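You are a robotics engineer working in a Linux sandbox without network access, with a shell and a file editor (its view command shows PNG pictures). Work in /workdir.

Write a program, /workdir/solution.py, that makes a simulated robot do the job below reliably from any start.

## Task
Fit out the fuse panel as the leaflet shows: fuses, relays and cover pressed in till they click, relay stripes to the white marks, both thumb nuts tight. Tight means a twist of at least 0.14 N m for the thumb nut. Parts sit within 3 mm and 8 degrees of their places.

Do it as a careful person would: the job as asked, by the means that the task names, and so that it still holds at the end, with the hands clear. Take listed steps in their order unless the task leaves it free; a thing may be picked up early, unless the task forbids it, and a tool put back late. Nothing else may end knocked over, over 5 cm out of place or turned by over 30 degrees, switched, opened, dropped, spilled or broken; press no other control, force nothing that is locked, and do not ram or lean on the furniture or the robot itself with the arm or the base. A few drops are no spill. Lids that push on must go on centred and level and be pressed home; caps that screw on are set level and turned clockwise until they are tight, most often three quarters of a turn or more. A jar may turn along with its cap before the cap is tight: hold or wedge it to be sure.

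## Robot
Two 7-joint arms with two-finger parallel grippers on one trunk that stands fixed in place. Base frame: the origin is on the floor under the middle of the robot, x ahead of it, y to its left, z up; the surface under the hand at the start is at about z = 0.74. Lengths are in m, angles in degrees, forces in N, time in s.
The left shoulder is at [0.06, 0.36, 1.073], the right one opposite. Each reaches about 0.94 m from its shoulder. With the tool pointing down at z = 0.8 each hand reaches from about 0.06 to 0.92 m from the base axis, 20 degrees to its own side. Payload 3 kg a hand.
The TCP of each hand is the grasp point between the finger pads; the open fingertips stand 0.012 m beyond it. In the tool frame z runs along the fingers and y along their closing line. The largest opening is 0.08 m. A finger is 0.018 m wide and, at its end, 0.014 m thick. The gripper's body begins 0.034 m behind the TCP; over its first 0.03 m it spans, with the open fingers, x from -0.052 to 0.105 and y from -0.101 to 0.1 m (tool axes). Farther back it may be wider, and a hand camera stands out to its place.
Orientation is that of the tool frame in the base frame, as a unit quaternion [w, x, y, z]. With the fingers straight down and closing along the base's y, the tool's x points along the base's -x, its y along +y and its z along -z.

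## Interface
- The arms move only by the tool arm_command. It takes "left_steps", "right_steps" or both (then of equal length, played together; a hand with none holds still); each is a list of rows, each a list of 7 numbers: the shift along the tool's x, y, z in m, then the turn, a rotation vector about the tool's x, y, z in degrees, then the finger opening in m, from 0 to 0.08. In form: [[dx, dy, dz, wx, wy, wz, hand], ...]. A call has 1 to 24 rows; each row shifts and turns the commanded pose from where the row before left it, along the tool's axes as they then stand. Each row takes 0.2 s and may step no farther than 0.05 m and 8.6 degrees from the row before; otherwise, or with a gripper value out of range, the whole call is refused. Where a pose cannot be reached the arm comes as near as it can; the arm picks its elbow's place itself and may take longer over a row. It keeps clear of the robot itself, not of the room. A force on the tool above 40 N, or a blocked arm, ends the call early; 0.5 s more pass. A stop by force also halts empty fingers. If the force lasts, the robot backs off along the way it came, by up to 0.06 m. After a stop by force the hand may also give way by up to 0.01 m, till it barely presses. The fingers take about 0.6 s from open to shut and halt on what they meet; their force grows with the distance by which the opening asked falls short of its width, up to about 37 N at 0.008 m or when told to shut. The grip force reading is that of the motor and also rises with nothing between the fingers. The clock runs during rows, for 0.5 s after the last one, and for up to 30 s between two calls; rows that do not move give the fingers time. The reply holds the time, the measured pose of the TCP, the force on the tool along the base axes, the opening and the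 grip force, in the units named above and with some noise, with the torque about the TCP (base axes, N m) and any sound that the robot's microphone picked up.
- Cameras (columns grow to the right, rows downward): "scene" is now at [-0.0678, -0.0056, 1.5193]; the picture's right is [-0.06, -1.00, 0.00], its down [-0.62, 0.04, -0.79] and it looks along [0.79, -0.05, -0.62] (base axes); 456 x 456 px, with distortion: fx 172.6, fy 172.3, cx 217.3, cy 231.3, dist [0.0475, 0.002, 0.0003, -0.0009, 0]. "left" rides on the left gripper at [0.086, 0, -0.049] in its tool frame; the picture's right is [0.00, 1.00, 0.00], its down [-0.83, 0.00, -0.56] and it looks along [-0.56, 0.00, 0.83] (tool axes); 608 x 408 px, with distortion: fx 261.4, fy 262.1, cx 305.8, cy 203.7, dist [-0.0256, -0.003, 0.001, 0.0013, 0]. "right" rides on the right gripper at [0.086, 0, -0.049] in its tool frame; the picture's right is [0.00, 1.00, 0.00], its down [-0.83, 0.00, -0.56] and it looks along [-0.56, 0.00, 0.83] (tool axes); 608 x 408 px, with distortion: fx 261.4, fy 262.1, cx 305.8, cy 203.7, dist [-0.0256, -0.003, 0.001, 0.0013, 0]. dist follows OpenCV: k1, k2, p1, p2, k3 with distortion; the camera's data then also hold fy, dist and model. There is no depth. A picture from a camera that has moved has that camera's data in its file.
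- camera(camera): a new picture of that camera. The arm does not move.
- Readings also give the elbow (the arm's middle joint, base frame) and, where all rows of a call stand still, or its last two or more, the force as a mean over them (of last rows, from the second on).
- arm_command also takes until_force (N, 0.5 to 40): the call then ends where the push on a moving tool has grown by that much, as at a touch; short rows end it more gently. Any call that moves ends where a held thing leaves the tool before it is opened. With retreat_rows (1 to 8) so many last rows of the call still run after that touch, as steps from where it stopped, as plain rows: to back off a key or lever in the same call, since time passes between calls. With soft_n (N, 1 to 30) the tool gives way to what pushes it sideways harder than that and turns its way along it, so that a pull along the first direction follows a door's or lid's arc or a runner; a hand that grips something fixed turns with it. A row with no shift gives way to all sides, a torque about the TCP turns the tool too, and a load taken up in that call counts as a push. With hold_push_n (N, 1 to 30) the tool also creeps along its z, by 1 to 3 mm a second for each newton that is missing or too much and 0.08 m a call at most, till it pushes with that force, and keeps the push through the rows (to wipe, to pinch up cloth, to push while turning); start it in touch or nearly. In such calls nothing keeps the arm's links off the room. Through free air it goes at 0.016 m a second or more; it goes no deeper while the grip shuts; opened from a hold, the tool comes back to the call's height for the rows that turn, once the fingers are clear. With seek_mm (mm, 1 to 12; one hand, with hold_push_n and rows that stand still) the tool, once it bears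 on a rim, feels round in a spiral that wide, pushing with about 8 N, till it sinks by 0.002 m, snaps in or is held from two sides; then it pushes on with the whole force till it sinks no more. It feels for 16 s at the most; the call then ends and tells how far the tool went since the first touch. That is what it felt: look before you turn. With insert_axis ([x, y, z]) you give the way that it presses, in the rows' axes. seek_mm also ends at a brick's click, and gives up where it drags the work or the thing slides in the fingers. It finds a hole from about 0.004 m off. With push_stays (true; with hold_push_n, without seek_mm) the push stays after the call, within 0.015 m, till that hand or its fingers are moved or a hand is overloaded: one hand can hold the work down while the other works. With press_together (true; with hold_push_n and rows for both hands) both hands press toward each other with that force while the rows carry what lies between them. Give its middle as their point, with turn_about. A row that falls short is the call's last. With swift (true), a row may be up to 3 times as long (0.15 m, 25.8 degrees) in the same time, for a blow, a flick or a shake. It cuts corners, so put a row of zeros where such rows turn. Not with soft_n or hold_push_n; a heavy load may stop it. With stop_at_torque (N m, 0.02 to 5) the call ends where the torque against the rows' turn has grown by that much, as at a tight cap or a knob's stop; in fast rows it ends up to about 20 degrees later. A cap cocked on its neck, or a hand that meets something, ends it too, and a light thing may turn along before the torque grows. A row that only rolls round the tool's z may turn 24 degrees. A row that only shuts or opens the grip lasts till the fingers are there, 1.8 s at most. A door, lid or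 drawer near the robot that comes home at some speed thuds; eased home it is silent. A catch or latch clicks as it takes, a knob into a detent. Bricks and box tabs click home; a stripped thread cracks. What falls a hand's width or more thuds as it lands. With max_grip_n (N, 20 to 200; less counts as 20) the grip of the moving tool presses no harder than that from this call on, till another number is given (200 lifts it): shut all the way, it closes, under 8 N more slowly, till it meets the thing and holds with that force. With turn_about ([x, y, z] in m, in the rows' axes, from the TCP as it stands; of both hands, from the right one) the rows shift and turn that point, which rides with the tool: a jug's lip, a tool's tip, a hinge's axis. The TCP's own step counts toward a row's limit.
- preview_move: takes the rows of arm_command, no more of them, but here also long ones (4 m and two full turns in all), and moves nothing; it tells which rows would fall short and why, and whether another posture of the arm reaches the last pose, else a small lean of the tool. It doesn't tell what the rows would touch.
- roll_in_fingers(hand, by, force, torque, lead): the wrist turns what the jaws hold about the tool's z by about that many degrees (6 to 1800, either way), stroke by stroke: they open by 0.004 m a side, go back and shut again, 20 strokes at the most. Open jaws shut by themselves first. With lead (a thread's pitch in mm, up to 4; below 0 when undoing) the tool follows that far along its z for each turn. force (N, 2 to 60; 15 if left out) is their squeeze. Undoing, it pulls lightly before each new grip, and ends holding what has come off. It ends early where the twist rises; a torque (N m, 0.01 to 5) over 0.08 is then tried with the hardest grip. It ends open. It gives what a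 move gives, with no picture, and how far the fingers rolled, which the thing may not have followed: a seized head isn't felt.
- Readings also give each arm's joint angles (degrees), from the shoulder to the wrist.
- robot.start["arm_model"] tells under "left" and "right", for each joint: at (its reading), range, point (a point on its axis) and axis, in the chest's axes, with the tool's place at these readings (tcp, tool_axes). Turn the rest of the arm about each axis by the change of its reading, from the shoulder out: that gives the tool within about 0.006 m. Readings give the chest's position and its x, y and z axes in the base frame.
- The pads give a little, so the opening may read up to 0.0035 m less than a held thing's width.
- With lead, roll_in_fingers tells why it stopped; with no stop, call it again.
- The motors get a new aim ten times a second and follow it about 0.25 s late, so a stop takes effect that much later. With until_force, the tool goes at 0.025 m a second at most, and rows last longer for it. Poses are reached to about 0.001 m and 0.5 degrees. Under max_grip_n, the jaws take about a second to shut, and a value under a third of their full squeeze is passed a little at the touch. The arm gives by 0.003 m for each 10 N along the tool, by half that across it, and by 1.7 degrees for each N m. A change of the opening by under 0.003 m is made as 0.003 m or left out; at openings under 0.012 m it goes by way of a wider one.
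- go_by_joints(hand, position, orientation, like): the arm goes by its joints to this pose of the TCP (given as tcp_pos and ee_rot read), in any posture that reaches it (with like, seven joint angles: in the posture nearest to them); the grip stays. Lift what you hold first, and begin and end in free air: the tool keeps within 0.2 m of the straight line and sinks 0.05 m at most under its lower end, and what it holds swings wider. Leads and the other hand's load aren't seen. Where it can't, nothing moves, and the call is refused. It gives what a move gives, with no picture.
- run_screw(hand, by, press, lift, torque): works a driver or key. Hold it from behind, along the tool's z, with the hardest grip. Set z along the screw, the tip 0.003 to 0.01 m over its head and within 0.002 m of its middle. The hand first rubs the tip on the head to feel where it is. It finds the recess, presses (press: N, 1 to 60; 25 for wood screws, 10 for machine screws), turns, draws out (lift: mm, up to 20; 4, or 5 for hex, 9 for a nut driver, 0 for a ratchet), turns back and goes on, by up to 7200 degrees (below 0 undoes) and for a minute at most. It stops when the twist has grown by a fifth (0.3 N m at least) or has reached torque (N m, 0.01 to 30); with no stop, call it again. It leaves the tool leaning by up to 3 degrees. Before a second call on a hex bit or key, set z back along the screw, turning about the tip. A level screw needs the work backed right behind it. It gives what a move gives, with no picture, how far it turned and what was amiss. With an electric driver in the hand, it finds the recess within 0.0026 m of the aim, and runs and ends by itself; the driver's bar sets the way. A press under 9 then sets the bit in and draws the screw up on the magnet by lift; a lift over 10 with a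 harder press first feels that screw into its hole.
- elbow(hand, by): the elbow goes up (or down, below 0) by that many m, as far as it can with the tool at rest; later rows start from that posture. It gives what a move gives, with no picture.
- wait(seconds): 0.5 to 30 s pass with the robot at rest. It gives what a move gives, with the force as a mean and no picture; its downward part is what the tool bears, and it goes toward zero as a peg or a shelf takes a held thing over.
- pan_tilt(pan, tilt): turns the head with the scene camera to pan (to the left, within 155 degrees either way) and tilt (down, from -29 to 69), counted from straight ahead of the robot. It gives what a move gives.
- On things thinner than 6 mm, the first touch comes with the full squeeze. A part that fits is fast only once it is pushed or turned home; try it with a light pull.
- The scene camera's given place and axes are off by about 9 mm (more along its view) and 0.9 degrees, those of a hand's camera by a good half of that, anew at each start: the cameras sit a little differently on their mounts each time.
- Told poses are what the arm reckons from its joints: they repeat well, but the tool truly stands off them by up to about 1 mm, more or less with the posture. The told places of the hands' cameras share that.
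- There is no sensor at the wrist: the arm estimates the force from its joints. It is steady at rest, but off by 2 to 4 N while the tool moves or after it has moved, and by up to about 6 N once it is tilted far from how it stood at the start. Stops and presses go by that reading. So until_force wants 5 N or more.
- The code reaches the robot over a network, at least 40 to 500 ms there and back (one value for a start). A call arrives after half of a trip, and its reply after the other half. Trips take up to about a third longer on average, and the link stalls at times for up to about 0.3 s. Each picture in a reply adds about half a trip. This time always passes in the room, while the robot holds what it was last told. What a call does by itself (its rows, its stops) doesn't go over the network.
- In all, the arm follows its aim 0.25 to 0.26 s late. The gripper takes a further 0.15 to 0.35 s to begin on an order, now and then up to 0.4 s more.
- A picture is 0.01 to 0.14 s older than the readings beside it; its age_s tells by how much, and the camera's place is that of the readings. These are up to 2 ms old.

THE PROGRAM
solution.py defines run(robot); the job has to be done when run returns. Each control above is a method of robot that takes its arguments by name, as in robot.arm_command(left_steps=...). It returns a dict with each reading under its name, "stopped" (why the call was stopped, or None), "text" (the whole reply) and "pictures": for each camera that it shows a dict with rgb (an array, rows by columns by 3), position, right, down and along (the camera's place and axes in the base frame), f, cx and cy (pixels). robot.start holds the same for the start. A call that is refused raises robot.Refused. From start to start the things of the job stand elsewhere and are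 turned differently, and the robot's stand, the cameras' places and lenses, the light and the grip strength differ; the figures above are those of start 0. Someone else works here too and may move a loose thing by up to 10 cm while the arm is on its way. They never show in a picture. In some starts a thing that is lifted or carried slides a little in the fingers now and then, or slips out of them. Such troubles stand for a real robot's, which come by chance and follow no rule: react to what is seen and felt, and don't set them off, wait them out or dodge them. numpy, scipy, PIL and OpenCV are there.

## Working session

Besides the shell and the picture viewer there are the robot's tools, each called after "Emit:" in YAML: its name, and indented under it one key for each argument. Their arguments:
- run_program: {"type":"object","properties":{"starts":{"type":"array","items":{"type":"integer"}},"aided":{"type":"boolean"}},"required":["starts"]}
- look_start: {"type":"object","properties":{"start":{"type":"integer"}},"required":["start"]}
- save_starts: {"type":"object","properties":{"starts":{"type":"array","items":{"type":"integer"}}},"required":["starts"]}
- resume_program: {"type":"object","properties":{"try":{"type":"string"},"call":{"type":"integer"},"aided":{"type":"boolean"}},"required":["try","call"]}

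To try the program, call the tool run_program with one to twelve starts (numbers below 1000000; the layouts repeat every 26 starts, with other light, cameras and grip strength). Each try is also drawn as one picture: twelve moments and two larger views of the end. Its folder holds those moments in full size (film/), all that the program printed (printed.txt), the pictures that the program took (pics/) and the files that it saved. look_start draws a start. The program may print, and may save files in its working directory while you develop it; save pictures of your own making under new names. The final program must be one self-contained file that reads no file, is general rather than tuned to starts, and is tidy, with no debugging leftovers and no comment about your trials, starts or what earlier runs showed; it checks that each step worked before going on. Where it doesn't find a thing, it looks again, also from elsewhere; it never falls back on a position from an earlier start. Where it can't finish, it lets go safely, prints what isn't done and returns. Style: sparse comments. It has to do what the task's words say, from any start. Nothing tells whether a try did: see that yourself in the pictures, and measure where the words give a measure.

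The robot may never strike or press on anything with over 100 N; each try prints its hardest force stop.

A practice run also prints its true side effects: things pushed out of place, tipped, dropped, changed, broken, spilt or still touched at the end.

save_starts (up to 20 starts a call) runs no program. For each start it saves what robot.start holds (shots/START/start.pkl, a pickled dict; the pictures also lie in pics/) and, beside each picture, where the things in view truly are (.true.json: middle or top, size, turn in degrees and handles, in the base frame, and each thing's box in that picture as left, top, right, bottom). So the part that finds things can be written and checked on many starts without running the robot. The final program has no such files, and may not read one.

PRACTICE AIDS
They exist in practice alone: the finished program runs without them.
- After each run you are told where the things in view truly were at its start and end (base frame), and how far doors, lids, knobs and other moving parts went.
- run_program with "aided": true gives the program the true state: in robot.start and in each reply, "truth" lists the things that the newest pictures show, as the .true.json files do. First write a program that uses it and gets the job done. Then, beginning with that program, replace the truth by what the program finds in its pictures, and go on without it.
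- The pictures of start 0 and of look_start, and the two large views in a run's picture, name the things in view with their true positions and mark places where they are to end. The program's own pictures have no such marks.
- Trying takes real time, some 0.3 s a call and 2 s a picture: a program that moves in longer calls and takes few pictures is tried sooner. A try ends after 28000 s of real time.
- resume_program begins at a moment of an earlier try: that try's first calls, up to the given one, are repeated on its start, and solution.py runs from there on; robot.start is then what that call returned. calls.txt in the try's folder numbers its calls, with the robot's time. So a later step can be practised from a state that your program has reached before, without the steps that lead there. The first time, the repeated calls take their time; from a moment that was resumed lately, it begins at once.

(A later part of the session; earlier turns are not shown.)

```bash
cd /workdir; cat src/c_shapes.py; cat dev/t35.py; cat dev/ed.py; cat dev/dry.py
```

```text
# ---------------------------------------------------------------- shapes

class Boxes:
    """A set of oriented boxes."""

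    def __init__(self, poses=(), halves=()):
        self.poses, self.halves = np.reshape(poses, (-1, 4, 4)), np.reshape(halves, (-1, 1, 3))
        self.back = inverse(self.poses)

    def __add__(self, other):
        return Boxes(np.vstack([self.poses, other.poses]), np.vstack([self.halves, other.halves]))

    def at(self, pose):
        return Boxes(pose @ self.poses, self.halves)

    def near(self, point, radius):
        keep = self.distances(point)[:, 0] < radius
        return Boxes(self.poses[keep], self.halves[keep])

    @staticmethod
    def outside(points, half):
        x, y, z = np.moveaxis(np.abs(points) - half, -1, 0)
        beyond = np.sqrt(np.maximum(x, 0) ** 2 + np.maximum(y, 0) ** 2 + np.maximum(z, 0) ** 2)
        return beyond + np.minimum(np.maximum(np.maximum(x, y), z), 0)

    def distances(self, points):
        return self.outside(carry(self.back, np.reshape(points, (-1, 3))), self.halves)

    def gaps(self, poses, cloud, limit=0.05):
        """For each pose of a cloud of points, its least distance to the boxes, up to the limit."""
        gaps, middle = np.full(len(poses), limit), cloud.mean(0)
        nearby = self.distances(carry(poses, middle)) < length(cloud - middle).max() + limit
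        for back, half, near in zip(self.back, self.halves, nearby):
            gaps[near] = np.minimum(gaps[near], self.outside(carry(back @ poses[near], cloud), half).min(1))
        return gaps

    def clearance(self, points):
        return self.distances(points).min(0, initial=1.0).reshape(np.shape(points)[:-1])

    def hide(self, points, eyes):
        """For each box, which of the points it hides from the eyes."""
        origin = carry(self.back, points)
        ray = carry(self.back, np.reshape(eyes, (-1, 3))) - origin + 1e-12
        first, second = (-self.halves - origin) / ray, (self.halves - origin) / ray
        enter, leave = np.minimum(first, second).max(-1), np.maximum(first, second).min(-1)
        return (enter < leave) & (leave > 0) & (enter < 1)

    def corners(self):
        return carry(self.poses, grid(*[[-1, 1]] * 3) * self.halves)

    def skin(self, pitch):
        """Points along the boxes' edges and over their far faces."""
        clouds = []
        for pose, half in zip(self.poses, self.halves[:, 0]):
            points = grid(*[np.linspace(-1, 1, int(np.ceil(2 * h / pitch)) + 1) for h in half])
            clouds.append(carry(pose, points[((np.abs(points) == 1).sum(1) > 1) | (points[:, 2] == 1)] * half))
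        return np.vstack(clouds)


class Piece:
    """A box or upright cylinder, in mm, with rounded edges and the paint that it shows."""

    def __init__(self, xs, ys, zs, paint=None, radius=0.0, sides=4):
        low, high = np.sort([xs, ys, zs]).T * MM
        self.centre, self.half = (low + high) / 2, (high - low) / 2
        self.paint, self.radius, self.sides = paint, radius * MM, sides

    def edges(self, pitch):
        """Rows of point, normal of one face, normal of the other face, length stood for."""
        half = self.half - self.radius
        angle = (np.arange(self.sides) + 0.5) * 2 * np.pi / self.sides
        ring = np.c_[np.cos(angle), np.sin(angle), 0 * angle] * half / np.cos(np.pi / self.sides)
        normals = unit(np.cross(np.roll(ring, -1, 0) - ring, Z))
        rows = []
        for i, corner in enumerate(ring):
            lines = [(corner - half * Z, corner + half * Z, normals[i], normals[i - 1])]
            lines += [(corner + half * up, ring[(i + 1) % self.sides] + half * up, normals[i], up) for up in (Z, -Z)]
            for a, b, one, other in lines:
                count = int(np.ceil(length(b - a) / pitch)) if length(b - a) > 1.2 * MM else 0
                rows += [[*self.centre + a + (b - a) * (k + 0.5) / count, *one, *other, length(b - a) / count]
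                         for k in range(count)]
        return np.array(rows)

    def faces(self):
        """Rows of point, normal, area stood for."""
        rows = []
        for axis, side in itertools.product(range(3), (1, -1)):
            normal, across = side * np.eye(3)[axis], np.delete(np.eye(3) * self.half, axis, 0)
            area = 4 * length(across).prod()
            if self.paint and length(across).min() > MM:
                spots = grid(*[[-0.6, 0, 0.6] if length(a) > 6 * MM else [-0.4, 0.4] for a in across]) @ across
                spots *= 1 if self.sides == 4 or axis == 2 else 0.4
                rows += [[*self.centre + normal * self.half + p, *normal, area / len(spots)] for p in spots]
        return np.reshape(rows, (-1, 7))


class Shape:
    """Pieces that make a thing; the first is its body."""

    def __init__(self, *pieces, pitch=4.0):
        self.pieces = pieces
        self.boxes = boxes_of(pieces)
        edges = [p.edges(pitch * MM) for p in pieces]
        self.owner = np.repeat(np.arange(len(pieces)), [len(e) for e in edges])
        self.points, self.one, self.other, size = np.split(np.vstack(edges), [3, 6, 9], 1)
        self.size, self.radius = size[:, 0], np.array([p.radius for p in pieces])[self.owner]
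        self.corners = self.boxes.corners().reshape(-1, 3)
        faces = [p.faces() for p in pieces]
        self.face_owner = np.repeat(np.arange(len(pieces)), [len(f) for f in faces])
        self.face_points, self.face_normals, self.areas = np.split(np.vstack(faces), [3, 6], 1)
        self.paints = np.array([p.paint or '' for p in pieces])

    def surface(self, poses, eye):
        """Visible face samples of all poses: pose index, sample index, point, area as seen."""
        eyes = carry(inverse(poses), eye)
        facing = (unit(eyes[:, None] - self.face_points) * self.face_normals).sum(-1)
        k, f = np.nonzero(facing > 0.15)
        shown = ~self.boxes.hide(self.face_points[f] + 0.02 * MM * self.face_normals[f], eyes[k]).any(0)
        k, f = k[shown], f[shown]
        return k, f, carry(poses, self.face_points)[k, f], self.areas[f, 0] * facing[k, f]

    def outline(self, poses, eye):
        """Visible contour samples of all poses: pose index, sample index, point, outward normal."""
        eyes = carry(inverse(poses), eye)
        rays = eyes[:, None] - self.points
        k, e = np.nonzero((rays * self.one).sum(-1) * (rays * self.other).sum(-1) < 0)
        normal = unit(np.cross(np.cross(self.one[e], self.other[e]), rays[k, e]))
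        normal *= np.sign((normal * (self.one + self.other)[e]).sum(-1, keepdims=True))
        point = self.points[e] + self.radius[e, None] * normal
        hidden = self.boxes.hide(point + 0.3 * MM * (normal + unit(rays[k, e])), eyes[k])
        hidden[self.owner[e], np.arange(len(e))] = False
        k, e, point, normal = (a[~hidden.any(0)] for a in (k, e, point, normal))
        axes = poses[k, :3, :3]
        return k, e, (axes @ point[..., None])[..., 0] + spot(poses)[k], (axes @ normal[..., None])[..., 0]


def about(centre, size):
    return centre - size / 2, centre + size / 2


def pads(opening):
    """The finger pads, by their outer, lower and far edges; the inner ones are grooved."""
    inner = opening / MM / 2
    shape = Shape(*[Piece((-8.75, 8.75), (s * inner, s * (inner + 9.3)), (-5.4, 9.6), 'black') for s in (1, -1)],
                  pitch=1.5)
    x, y, z = np.abs(shape.points.T) / MM - [[0], [inner], [0]]
    shape.size *= (x > 8.7) & ((y > 2) & (y < 8) | (y > 9.2) & (z < 7))
    return shape


def boxes_of(pieces):
    return Boxes([shift(p.centre) for p in pieces], [p.half for p in pieces])


def finger_boxes(opening, layers=((9, 0, 14, -5.5, 10), (9.5, 8, 19, -12, -5.5), (10, 12, 25, -19, -12),
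                                  (11, 3, 27, -34, -19))):
    return boxes_of([Piece((-x, x), side * (opening / MM / 2 + np.array([a, b])), (top, bottom))
                     for side in (1, -1) for x, a, b, top, bottom in layers])


def cable(width, course):
    """Boxes along a course of x, y and height, in mm."""
    starts, ends = np.array(course[:-1]) * MM, np.array(course[1:]) * MM
    poses = shift((starts + ends) / 2 * [1, 1, 0]) @ turn(Z, heading(ends - starts))
    return Boxes(poses, np.c_[length(ends - starts) / 2, np.full(len(ends), width * MM / 2), (starts + ends)[:, 2] / 2])


def finger_tips(opening):
    return finger_boxes(opening, [(9, 0, 14, 11.9, 12)])


HAND = boxes_of([Piece((-32, 32), (-101, 101), (-105, -34)), Piece((-52, -32), (-12, 12), (-66, -34)),
                 Piece((32, 105), (-25, 25), (-80, -34))])
WRIST = boxes_of([Piece((-55, 55), (-55, 55), (-280, -105))])

# The panel's frame: on the table under the middle of the fuse block, x away from the robot.
PLATE_TOP = 18
FUSE_SLOTS = [(0, 77 - 22 * i) for i in range(8)]
RELAY_SOCKETS = [(77.2, 77.7 - 50 * i) for i in range(4)]
STUDS = [(8.8, -142.2), (60.8, -142.2)]
PANEL = Shape(
    Piece((-46, 109.5), (-169.5, 109), (0, PLATE_TOP)), Piece((-8, 78), (-156.5, -128), (18, 29), 'red'),
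    Piece((-19, 19), (-92, 92), (18, 32)),
    *[Piece(about(x, 30), about(y, 30), (18, 30)) for x, y in RELAY_SOCKETS],
    *[Piece(about(x, 6), about(y, 6), (29, 40)) for x, y in STUDS],
    *[Piece(about(x, 21), ys, (0, 5)) for x in (-22, 84) for ys in ((109, 126), (-187, -169))],
    Piece((139, 168), (93, 132), (0, 16)))
PANEL_MARKS = [PANEL.pieces[1], Piece((-24, 19), (-92, 92), (18, 32), 'black'),
               Piece((57, 92), (-87, 93), (18, 30), 'black')]
LOOM = (cable(11, [(153.5, 93, 10), (154, 0, 9), (152, -45, 8), (143, -90, 8)])
        + cable(7, [(145, -90, 8), (135, -123, 10), (124, -139, 12), (110, -143, 12)])
        + cable(6, [(139, -85, 8), (128, -103, 11), (110, -111, 12)])
        + cable(34, [(110, 15, 11), (132, 13, 11)]) + cable(22, [(132, 11, 8), (148, -6, 8)]))
# Lettering on the plate: centre of its ink, half height and half width of a window around it.
LABELS = np.array(
    [(-34.8, y, 8, 11) for y in (76.75, 54.85, 32.55, 10.75, -10.95, -33.45, -55.2, -77.45)]
    + [(52.75, 77.9, 7, 20), (52.45, 27.8, 7, 20), (52.45, -22.45, 7, 17), (52.45, -73.0, 7, 20),
       (-24.6, -141.75, 6, 23.5)]) * MM
LABEL_SPOTS = np.c_[LABELS[:, :2], np.full(len(LABELS), PLATE_TOP * MM)]


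# Parts have their origin in the body's middle and z pointing the way they go in.
def fuse_shape(colour):
    shape = Shape(Piece((-4, 4), (-14, 14), (-11, 11), colour, 1.4),
                  Piece((-4.5, 4.5), (-14.5, 14.5), (-11, -8), colour, 0.9),
                  *[Piece((-0.5, 0.5), about(y, 8), (11, 22.8)) for y in (8.4, -8.4)])
    shape.size *= np.choose(shape.owner, [1, 0.5 * (shape.points[:, 2] < -9.2 * MM), 2, 2])
    shape.areas[shape.face_owner == 1] *= 0.3
    return shape


def relay_shape(colour):
    blades = [Piece(about(x, 1), about(y, 6.3), (12, 24), 'blade') for x, y in ((6.7, 0), (-6.7, 6.4), (-6.7, -6.4))]
    return Shape(Piece((-13, 13), (-13, 13), (-12.1, 12.1), colour, 1.2), *blades,
                 Piece((6.5, 11), (-11, 11), (-12.45, -12.4), 'white'))


def hole(x, diameter, z, paint=None):
    return Piece(about(x, diameter), about(0, diameter), about(z, 0.1), paint, sides=8)


NUT = Shape(Piece((-10.2, 10.2), (-10.2, 10.2), (-4.5, 4.5), 'brass', 0.6, 20),
            Piece((-7, 7), (-7, 7), (4.5, 8.5), 'brass', sides=12),
            hole(0, 6.6, -4.55, 'black'), hole(0, 6.6, 8.55, 'black'))
NUT.areas *= np.choose(NUT.face_owner, [1, 0.8, 2, 2])[:, None]
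LINK = Shape(Piece((-38, 38), (-10, 10), (-1.4, 1.4), 'copper'), hole(26, 7.5, -1.45), hole(-26, 7.5, -1.45))
GLASS = Shape(Piece((-96.5, 96.5), (-22.5, 22.5), (-20, 20), 'glass'), pitch=10)
COVER = Shape(*GLASS.pieces, *[Piece(about(0, size), about(y, 0.1), zs, 'glossy black') for y in (22.9, -22.9)
                               for size, zs in ((60, (-15.5, -3)), (193, (18.3, 20)))], pitch=8)
COVER.areas[COVER.face_owner > 0] *= 3
COVER.size[np.isin(COVER.owner, [2, 4])] *= 0.5
FUSE_RACK = Shape(Piece((-56, 56), (-82, 82), (0, 4), 'wood'),
                  *[Piece(about(x, 39), (-79, 79), (4, 18)) for x in (32, -32)], pitch=12)
RELAY_RACK = Shape(Piece((-56, 56), (-55, 55), (0, 4), 'wood'),
                   *[Piece(about(x, 31), about(y, 30), (4, 17)) for x, y in grid([-32, 32], [-30, 30])], pitch=10)
LINK_REST = Shape(Piece((-50, 50), (-16, 16), (0, 4), 'wood'), Piece((-47, 47), (-7, 7), (4, 14)), pitch=8)

SLOPE = turn(Y, 31)
LEAFLET = boxes_of([Piece((-2, 30), (-211, 211), (0, 315))]).at(SLOPE) + boxes_of(
    [Piece((x, 198), (-211, 211), (0, z)) for x, z in ((0, 8), (60, 100), (120, 200))])
from dry import *
for run,d,k,p,yaw,R in (('17',318,FUSE_COVER,[.479,-.019,.775],91,UPRIGHT),('13',418,FUSE_COVER,[.788,.01,.776],58,np.eye(4)),('3',112,MAIN_LINK,[.689,-.266,.745],90,UPRIGHT),('8',113,MAIN_LINK,[.694,-.324,.745],0,UPRIGHT),('11',115,MAIN_LINK,[.705,-.216,.745],0,UPRIGHT),('17',118,MAIN_LINK,[.717,-.216,.745],0,UPRIGHT),('20',112,MAIN_LINK,[.679,-.315,.745],0,UPRIGHT)):
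    run='040_start'+run; S,V=load(run); cs=calls(run); b=bench_of(run,max([0]+[i for i,s in enumerate(S) if s['call']<=d]))[0]; b.loose=[q for q in b.loose if q.kind is not k]
    views=[view(run,n,S) for n in [c['n'] for c in cs[d:] if 'n' in c][:2]]
    t=[t for c in cs[d:d+12] if c['call']=='camera' for t in c.get('truth',[]) if t['name']==k.name]
    if t and k is MAIN_LINK: yaw=t[0]['yaw']
    P=shift(p)@turn(Z,yaw)@R; raw=identify(views,k,P,b.floor(spot(P)),b.fixtures()); q=b.identify(views,k,P)
    print(run,k.name,'from truth: raw %.2f final %.2f'%(raw.merit,q.merit),np.round(spot(q.pose)*1e3,1),'tilt %.0f'%degrees_from(-q.pose[2,2]),'known',b.known(q),'stands',q.clashes(b.stands),'leaflet',(b.leaflet.clearance(spot(q.boxes.poses))*1e3).round(0))
    oh=Overhead(views,b.table,b.leaflet,centre=spot(P),half=(.2,.2))
    if k is MAIN_LINK:
        print('    guesses',[(np.round(spot(g)*1e3).tolist(),round(heading(g[:3,0])),round(float(r),2)) for g,r in [oh.locate(LINK.pieces[:1],h,range(-90,90,8),rim=.007) for h in(.0155,.0015,.031,.0055)]],'yaw',yaw)
        print('    paint',[v.paint('copper',carry(P,grid([-15,0,15],[-5,5],[-1.4])*MM)).mean().round(2) for v in views],[np.round(v.sample(v.hsv(),carry(P,grid([-15,0,15],[-5,5],[-1.4])*MM)).mean(0),2) for v in views],'beside',[np.round(v.sample(v.hsv(),carry(P,grid([-5,0,5],[-22,22],[1.4])*MM)).mean(0),2) for v in views])
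    print('    search',[(round(s.merit,2),np.round(spot(s.pose)*1e3).tolist()) for s in b.search(views,oh,k,1,b.fixtures())])
A,B,C,D,E,F,G=['/workdir/src/'+f for f in('a_head.py','b_arm.py','c_shapes.py','d_view.py','e_find.py','f_plan.py','g_job.py')]
def sub(p,a,b):
    s=open(p).read(); assert s.count(a)==1,(p,s.count(a),a); open(p,'w').write(s.replace(a,b))
def between(p,a,b,new):
    s=open(p).read(); i=s.index(a); j=s.index(b,i+1); open(p,'w').write(s[:i]+new+s[j:])
"""dry.py runs...: survey stock vs truth, and planner scores offline"""
from acc import *
class R:
    def __init__(s,run): s.start=start(run)
def bench_of(run,i=0):
    d=load(run)[0][i]; b=Bench(d['panel'],d['panel'][2,3]); b.stands=Boxes(*d['stands']); b.rest=Boxes(b.stands.poses[-2:],b.stands.halves[-2:]); b.leaflet=Boxes(*d['leaflet'])
    b.loose=[Part(KINDS[n],P,m) for n,P,m in d['loose']]; b.fitted=[Part(KINDS[n],P) for n,P in d.get('fitted',[])]
    r=R(run); st=dict(r.start); arms=[Arm(r,h,st,set()) for h in('left','right')]
    for a in arms: a.camera.told,a.camera.mount,a.camera.tint=d['mounts'][a.side]
    return b,Planner(b,arms),arms
if __name__=='__main__':
  for run in sys.argv[1:]:
    b,pl,arms=bench_of(run); T=truth(int(run.split('start')[1])%26); row=[]; used=set()
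    for p in b.loose:
        c=[t for t in T if t['name']==p.kind.name]; m=middle(p.kind,p.pose); tt=min(c,key=lambda t:length(t['centre']-m)); d=length(tt['centre']-m)*1e3
        if d<15: used.add(id(tt))
        seat=[s for s in SEATS if s.kind is p.kind][0]; g=pl.grasp(p,seat); on=g is not None and pl.can_finish(g.arm,g.load,seat)
        if d>3 or p.merit<.7 or not on or g.score<1.5: row.append(f"{p.kind.name} {np.round(m[:2]*100).astype(int)} m{p.merit:.2f} d{d:.1f} "+(f"s{g.score:.1f}{'' if on else ' lay'}" if g else 'NOGRASP'))
    row+=[f"MISSED {t['name']} {t['centre']}" for t in T if id(t) not in used]
    print(run,len(b.loose),' | '.join(row),flush=True)
```

```bash
cd /workdir; cat dev/tr.sh; for s in 3 8 11 20; do echo == $s; grep -n -i -E "link|drag|Setback|setback" runs/040_start$s/trace.txt 2>/dev/null | head -24; done; ls runs | tail -10; ls runs/040_start3
```

```text
# tr.sh run from to [width]
awk -v a=$2 -v b=$3 '{n=substr($1,2)+0} /^\[/ && n>=a && n<=b' /workdir/runs/$1/trace.txt | sed -E 's/ q \[[^]]*\]//; s/like \[[^]]*\]//; s/arm_co/ac/; s/Mz [-0-9.]+ //; s/ t [0-9.]+//; s/(0\.0[0-9]{3})[0-9]+/\1/; s/until_force/uf/; s/ +/ /g' | cut -c1-${4:-170}
== 3
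52: <copper link m1.10 [599.9, -243.5, 755.5] z[-0.0, -0.0, -1.0] x[0.03, -1.0, 0.0] w0.0>
118:[82] >> fit main link
119:[82] >> inspect <copper link m1.10 [599.9, -243.5, 755.5] z[-0.0, -0.0, -1.0] x[0.03, -1.0, 0.0] w0.0>
127:[89] << inspect  = <copper link m1.58 [600.1, -243.2, 755.2] z[-0.0, 0.0, -1.0] x[0.03, -1.0, -0.0] w0.0>
141:[96]    grasp G(s2.2 right T([600.1, -243.2, 762.1] yaw91 tilt0) open34 <copper link m0.00 [-0.0, 0.0, 6.9] z[0.0, 0.0, 1.0] x[1.0, 0.0, -0.0] w20.0>)
142:[96] >> pick <copper link m1.58 [600.1, -243.2, 755.2] z[-0.0, 0.0, -1.0] x[0.03, -1.0, -0.0] w0.0> G(s2.2 right T([600.1, -243.2, 762.1] yaw91 tilt0) open34 <copper link m0.00 [-0.0, 0.0, 6.9] z[0.0, 0.0, 1.0] x[1.0, 0.0, -0.0] w20.0>)
148:[101] << follow <copper link m1.58 [600.1, -243.2, 755.2] z[-0.0, 0.0, -1.0] x[0.03, -1.0, -0.0] w0.0> = <copper link m1.11 [599.8, -243.6, 755.3] z[0.0, -0.0, -1.0] x[0.03, -1.0, 0.0] w0.0>
156:[107] >> lay_link right main link
158:[108] !! FORCED DROP main link [ 0.691 -0.266  0.8  ]
162:[111] !! SETBACK in lay_link right main link : it slipped out of the fingers
165:[112] >> fit main link
166:[112] >> inspect <copper link m0.00 [689.1, -266.2, 768.1] z[-0.0, 0.0, -1.0] x[1.0, 0.0, -0.0] w0.0>
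== 8
45:[42]    stock <copper link m1.57 [576.6, -282.8, 755.5] z[0.0, 0.0, -1.0] x[0.48, 0.88, 0.0] w0.0>
119:[82] >> fit main link
120:[82] >> inspect <copper link m1.57 [576.6, -282.8, 755.5] z[0.0, 0.0, -1.0] x[0.48, 0.88, 0.0] w0.0>
129:[90] << inspect  = <copper link m1.08 [577.2, -282.9, 755.8] z[-0.0, -0.0, -1.0] x[0.48, 0.88, -0.0] w0.0>
143:[97]    grasp G(s2.4 right T([577.2, -282.8, 762.7] yaw61 tilt0) open34 <copper link m0.00 [0.0, 0.0, 6.9] z[0.0, 0.0, 1.0] x[-1.0, -0.0, 0.0] w20.0>)
144:[97] >> pick <copper link m1.08 [577.2, -282.9, 755.8] z[-0.0, -0.0, -1.0] x[0.48, 0.88, -0.0] w0.0> G(s2.4 right T([577.2, -282.8, 762.7] yaw61 tilt0) open34 <copper link m0.00 [0.0, 0.0, 6.9] z[0.0, 0.0, 1.0] x[-1.0, -0.0, 0.0] w20.0>)
150:[102] << follow <copper link m1.08 [577.2, -282.9, 755.8] z[-0.0, -0.0, -1.0] x[0.48, 0.88, -0.0] w0.0> = <copper link m1.46 [577.0, -283.2, 755.7] z[-0.0, -0.01, -1.0] x[0.47, 0.88, -0.01] w0.0>
158:[108] >> lay_link right main link
160:[109] !! FORCED DROP main link [ 0.696 -0.324  0.8  ]
164:[112] !! SETBACK in lay_link right main link : it slipped out of the fingers
167:[113] >> fit main link
168:[113] >> inspect <copper link m0.00 [695.4, -324.7, 768.2] z[-0.0, -0.0, -1.0] x[0.0, -1.0, 0.0] w0.0>
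182:[126] << inspect  = <copper link m0.59 [693.4, -331.0, 764.6] z[0.49, 0.36, -0.79] x[-0.0, -0.91, -0.41] w0.0>
196:[133]    grasp G(s1.5 right T([689.8, -306.8, 784.8] yaw80 tilt27) open36 <copper link m0.00 [27.1, -1.0, 16.4] z[-0.25, -0.03, 0.97] x[0.97, -0.06, 0.25] w22.5>)
197:[133] >> pick <copper link m0.59 [693.4, -331.0, 764.6] z[0.49, 0.36, -0.79] x[-0.0, -0.91, -0.41] w0.0> G(s1.5 right T([689.8, -306.8, 784.8] yaw80 tilt27) open36 <copper link m0.00 [27.1, -1.0, 16.4] z[-0.25, -0.03, 0.97] x[0.97, -0.06, 0.25] w22.5>)
203:[138] << follow <copper link m0.59 [693.4, -331.0, 764.6] z[0.49, 0.36, -0.79] x[-0.0, -0.91, -0.41] w0.0> = None
204:[138] !! SETBACK in pick <copper link m0.59 [693.4, -331.0, 764.6] z[0.49, 0.36, -0.79] x[-0.0, -0.91, -0.41] w0.0> G(s1.5 right T([689.8, -306.8, 784.8] yaw80 tilt27) open36 <copper link m0.00 [27.1, -1.0, 16.4] z[-0.25, -0.03, 0.97] x[0.97, -0.06, 0.25] w22.5>) : it has moved
207:[139] >> fit main link
208:[139] >> inspect <copper link m0.59 [693.4, -331.0, 764.6] z[0.49, 0.36, -0.79] x[-0.0, -0.91, -0.41] w0.0>
216:[146] << inspect  = <copper link m0.47 [693.2, -336.4, 762.4] z[0.52, 0.34, -0.78] x[0.0, -0.92, -0.4] w0.0>
230:[153]    grasp G(s1.4 right T([688.1, -320.0, 778.2] yaw-98 tilt31) open35 <copper link m0.00 [-18.7, 1.0, 13.9] z[0.23, 0.02, 0.97] x[-0.97, 0.04, 0.23] w21.2>)
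231:[153] >> pick <copper link m0.47 [693.2, -336.4, 762.4] z[0.52, 0.34, -0.78] x[0.0, -0.92, -0.4] w0.0> G(s1.4 right T([688.1, -320.0, 778.2] yaw-98 tilt31) open35 <copper link m0.00 [-18.7, 1.0, 13.9] z[0.23, 0.02, 0.97] x[-0.97, 0.04, 0.23] w21.2>)
237:[158] << follow <copper link m0.47 [693.2, -336.4, 762.4] z[0.52, 0.34, -0.78] x[0.0, -0.92, -0.4] w0.0> = None
238:[158] !! SETBACK in pick <copper link m0.47 [693.2, -336.4, 762.4] z[0.52, 0.34, -0.78] x[0.0, -0.92, -0.4] w0.0> G(s1.4 right T([688.1, -320.0, 778.2] yaw-98 tilt31) open35 <copper link m0.00 [-18.7, 1.0, 13.9] z[0.23, 0.02, 0.97] x[-0.97, 0.04, 0.23] w21.2>) : it has moved
== 11
45:[42]    stock <copper link m1.43 [482.7, -112.9, 755.7] z[0.0, 0.0, -1.0] x[0.16, 0.99, 0.0] w0.0>
125:[85] >> fit main link
126:[85] >> inspect <copper link m1.43 [482.7, -112.9, 755.7] z[0.0, 0.0, -1.0] x[0.16, 0.99, 0.0] w0.0>
134:[92] << inspect  = <copper link m1.62 [483.0, -113.3, 755.9] z[-0.0, -0.0, -1.0] x[0.16, 0.99, -0.0] w0.0>
148:[99]    grasp G(s2.0 right T([483.0, -113.3, 762.8] yaw81 tilt0) open34 <copper link m0.00 [0.0, 0.0, 6.9] z[0.0, 0.0, 1.0] x[-1.0, -0.0, 0.0] w20.0>)
149:[99] >> pick <copper link m1.62 [483.0, -113.3, 755.9] z[-0.0, -0.0, -1.0] x[0.16, 0.99, -0.0] w0.0> G(s2.0 right T([483.0, -113.3, 762.8] yaw81 tilt0) open34 <copper link m0.00 [0.0, 0.0, 6.9] z[0.0, 0.0, 1.0] x[-1.0, -0.0, 0.0] w20.0>)
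155:[104] << follow <copper link m1.62 [483.0, -113.3, 755.9] z[-0.0, -0.0, -1.0] x[0.16, 0.99, -0.0] w0.0> = <copper link m1.11 [482.8, -112.7, 755.9] z[-0.0, -0.0, -1.0] x[0.16, 0.99, -0.0] w0.0>
163:[110] >> lay_link right main link
165:[111] !! FORCED DROP main link [ 0.705 -0.217  0.8  ]
169:[114] !! SETBACK in lay_link right main link : it slipped out of the fingers
172:[115] >> fit main link
173:[115] >> inspect <copper link m0.00 [704.5, -216.4, 768.3] z[-0.0, 0.0, -1.0] x[1.0, 0.01, 0.0] w0.0>
187:[128] << inspect  = <copper link m0.79 [698.1, -222.6, 763.8] z[0.02, 0.76, -0.65] x[1.0, -0.01, 0.02] w0.0>
202:[135] >> drag <copper link m0.79 [698.1, -222.6, 763.8] z[0.02, 0.76, -0.65] x[1.0, -0.01, 0.02] w0.0> [10.61, 10.61, 0.0] right T([698.0, -216.0, 783.3] yaw60 tilt0)
212:[143] >> fit main link
213:[143] >> inspect <copper link m0.79 [708.8, -212.8, 763.8] z[0.02, 0.76, -0.65] x[1.0, -0.01, 0.02] w0.0>
221:[150] << inspect  = <copper link m0.43 [709.8, -214.4, 750.3] z[-0.03, 1.0, 0.0] x[1.0, 0.03, 0.0] w0.0>
236:[157] >> drag <copper link m0.43 [709.8, -214.4, 750.3] z[-0.03, 1.0, 0.0] x[1.0, 0.03, 0.0] w0.0> [12.99, -7.5, 0.0] right T([709.8, -214.4, 772.2] yaw90 tilt0)
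246:[165] >> fit main link
247:[165] >> inspect <copper link m0.43 [722.3, -222.2, 750.3] z[-0.03, 1.0, 0.0] x[1.0, 0.03, 0.0] w0.0>
255:[172] << inspect  = <copper link m1.25 [704.8, -217.2, 746.5] z[-0.02, 0.03, -1.0] x[1.0, 0.03, -0.01] w0.0>
269:[179]    grasp G(s1.1 right T([697.0, -217.7, 757.7] yaw2 tilt2) open34 <copper link m0.00 [-8.0, 0.0, 11.1] z[0.0, 0.0, 1.0] x[-1.0, 0.0, 0.0] w20.0>)
270:[179] >> pick <copper link m1.25 [704.8, -217.2, 746.5] z[-0.02, 0.03, -1.0] x[1.0, 0.03, -0.01] w0.0> G(s1.1 right T([697.0, -217.7, 757.7] yaw2 tilt2) open34 <copper link m0.00 [-8.0, 0.0, 11.1] z[0.0, 0.0, 1.0] x[-1.0, 0.0, 0.0] w20.0>)
276:[184] << follow <copper link m1.25 [704.8, -217.2, 746.5] z[-0.02, 0.03, -1.0] x[1.0, 0.03, -0.01] w0.0> = <copper link m1.30 [705.6, -217.0, 746.6] z[-0.0, 0.03, -1.0] x[1.0, 0.02, -0.0] w0.0>
== 20
58: <copper link m0.86 [486.4, -249.0, 754.9] z[0.0, -0.0, -1.0] x[0.5, 0.86, 0.0] w0.0>
118:[82] >> fit main link
119:[82] >> inspect <copper link m0.86 [486.4, -249.0, 754.9] z[0.0, -0.0, -1.0] x[0.5, 0.86, 0.0] w0.0>
127:[89] << inspect  = <copper link m1.60 [486.1, -249.3, 755.0] z[-0.0, -0.0, -1.0] x[0.5, 0.86, -0.0] w0.0>
141:[96]    grasp G(s2.2 right T([486.1, -249.3, 762.0] yaw60 tilt0) open34 <copper link m0.00 [0.0, 0.0, 6.9] z[0.0, -0.0, 1.0] x[-1.0, 0.0, 0.0] w20.0>)
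142:[96] >> pick <copper link m1.60 [486.1, -249.3, 755.0] z[-0.0, -0.0, -1.0] x[0.5, 0.86, -0.0] w0.0> G(s2.2 right T([486.1, -249.3, 762.0] yaw60 tilt0) open34 <copper link m0.00 [0.0, 0.0, 6.9] z[0.0, -0.0, 1.0] x[-1.0, 0.0, 0.0] w20.0>)
148:[101] << follow <copper link m1.60 [486.1, -249.3, 755.0] z[-0.0, -0.0, -1.0] x[0.5, 0.86, -0.0] w0.0> = <copper link m1.22 [485.9, -249.0, 755.0] z[-0.0, -0.0, -1.0] x[0.5, 0.86, -0.0] w0.0>
156:[107] >> lay_link right main link
158:[108] !! FORCED DROP main link [ 0.679 -0.315  0.8  ]
162:[111] !! SETBACK in lay_link right main link : it slipped out of the fingers
165:[112] >> fit main link
166:[112] >> inspect <copper link m0.00 [678.9, -314.6, 767.5] z[0.0, -0.0, -1.0] x[-1.0, 0.01, -0.0] w0.0>
236: <copper link m1.10 [679.1, -314.9, 745.1] z[-0.02, 0.09, -1.0] x[1.0, -0.05, -0.03] w0.0>
238:[179] >> inspect <copper link m1.10 [679.1, -314.9, 745.1] z[-0.02, 0.09, -1.0] x[1.0, -0.05, -0.03] w0.0>
246:[186] << inspect  = <copper link m1.18 [679.2, -314.4, 745.5] z[0.0, -0.0, -1.0] x[1.0, -0.06, 0.0] w0.0>
260:[193]    grasp G(s1.0 right T([695.3, -317.1, 756.7] yaw179 tilt1) open38 <copper link m0.00 [-16.3, -2.4, 11.1] z[-0.01, 0.01, 1.0] x[1.0, 0.05, 0.01] w24.2>)
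261:[193] >> pick <copper link m1.18 [679.2, -314.4, 745.5] z[0.0, -0.0, -1.0] x[1.0, -0.06, 0.0] w0.0> G(s1.0 right T([695.3, -317.1, 756.7] yaw179 tilt1) open38 <copper link m0.00 [-16.3, -2.4, 11.1] z[-0.01, 0.01, 1.0] x[1.0, 0.05, 0.01] w24.2>)
267:[198] << follow <copper link m1.18 [679.2, -314.4, 745.5] z[0.0, -0.0, -1.0] x[1.0, -0.06, 0.0] w0.0> = <copper link m0.97 [678.4, -313.8, 745.5] z[0.01, -0.0, -1.0] x[1.0, -0.06, 0.01] w0.0>
283:[210] >> fit main link
284:[210] >> inspect <copper link m0.65 [453.9, 15.7, 742.4] z[-0.0, -0.0, -1.0] x[0.46, -0.89, -0.0] w0.0>
292:[217] << inspect  = <copper link m1.57 [452.0, 14.0, 741.3] z[0.0, -0.0, -1.0] x[0.5, -0.87, 0.0] w0.0>
306:[224]    grasp G(s2.0 right T([452.0, 14.0, 752.0] yaw120 tilt0) open34 <copper link m0.00 [-0.0, 0.0, 10.7] z[0.0, -0.0, 1.0] x[1.0, 0.0, -0.0] w20.0>)
307:[224] >> pick <copper link m1.57 [452.0, 14.0, 741.3] z[0.0, -0.0, -1.0] x[0.5, -0.87, 0.0] w0.0> G(s2.0 right T([452.0, 14.0, 752.0] yaw120 tilt0) open34 <copper link m0.00 [-0.0, 0.0, 10.7] z[0.0, -0.0, 1.0] x[1.0, 0.0, -0.0] w20.0>)
313:[229] << follow <copper link m1.57 [452.0, 14.0, 741.3] z[0.0, -0.0, -1.0] x[0.5, -0.87, 0.0] w0.0> = <copper link m1.39 [452.2, 14.0, 741.3] z[0.01, -0.01, -1.0] x[0.5, -0.87, 0.01] w0.0>
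039_start7
039_start8
040_start11
040_start13
040_start17
040_start20
040_start23
040_start3
040_start7
040_start8
calls.pkl
calls.txt
dev.pkl
film
film.png
p000.pkl
p001.pkl
p002.pkl
p003.pkl
p004.pkl
p005.pkl
p006.pkl
p007.pkl
p008.pkl
p009.pkl
p010.pkl
p011.pkl
p012.pkl
p013.pkl
p014.pkl
p015.pkl
p016.pkl
p017.pkl
p018.pkl
p019.pkl
p020.pkl
p021.pkl
p022.pkl
p023.pkl
p024.pkl
p025.pkl
p026.pkl
p027.pkl
p028.pkl
p029.pkl
p030.pkl
p031.pkl
p032.pkl
p033.pkl
p034.pkl
p035.pkl
p036.pkl
p037.pkl
p038.pkl
p039.pkl
p040.pkl
p041.pkl
p042.pkl
p043.pkl
p044.pkl
p045.pkl
p046.pkl
p047.pkl
p048.pkl
p049.pkl
p050.pkl
p051.pkl
p052.pkl
p053.pkl
p054.pkl
p055.pkl
p056.pkl
p057.pkl
p058.pkl
p059.pkl
p060.pkl
p061.pkl
p062.pkl
p063.pkl
p064.pkl
p065.pkl
p066.pkl
p067.pkl
p068.pkl
p069.pkl
p070.pkl
pics
printed.txt
solution.py
start.pkl
trace.txt
```

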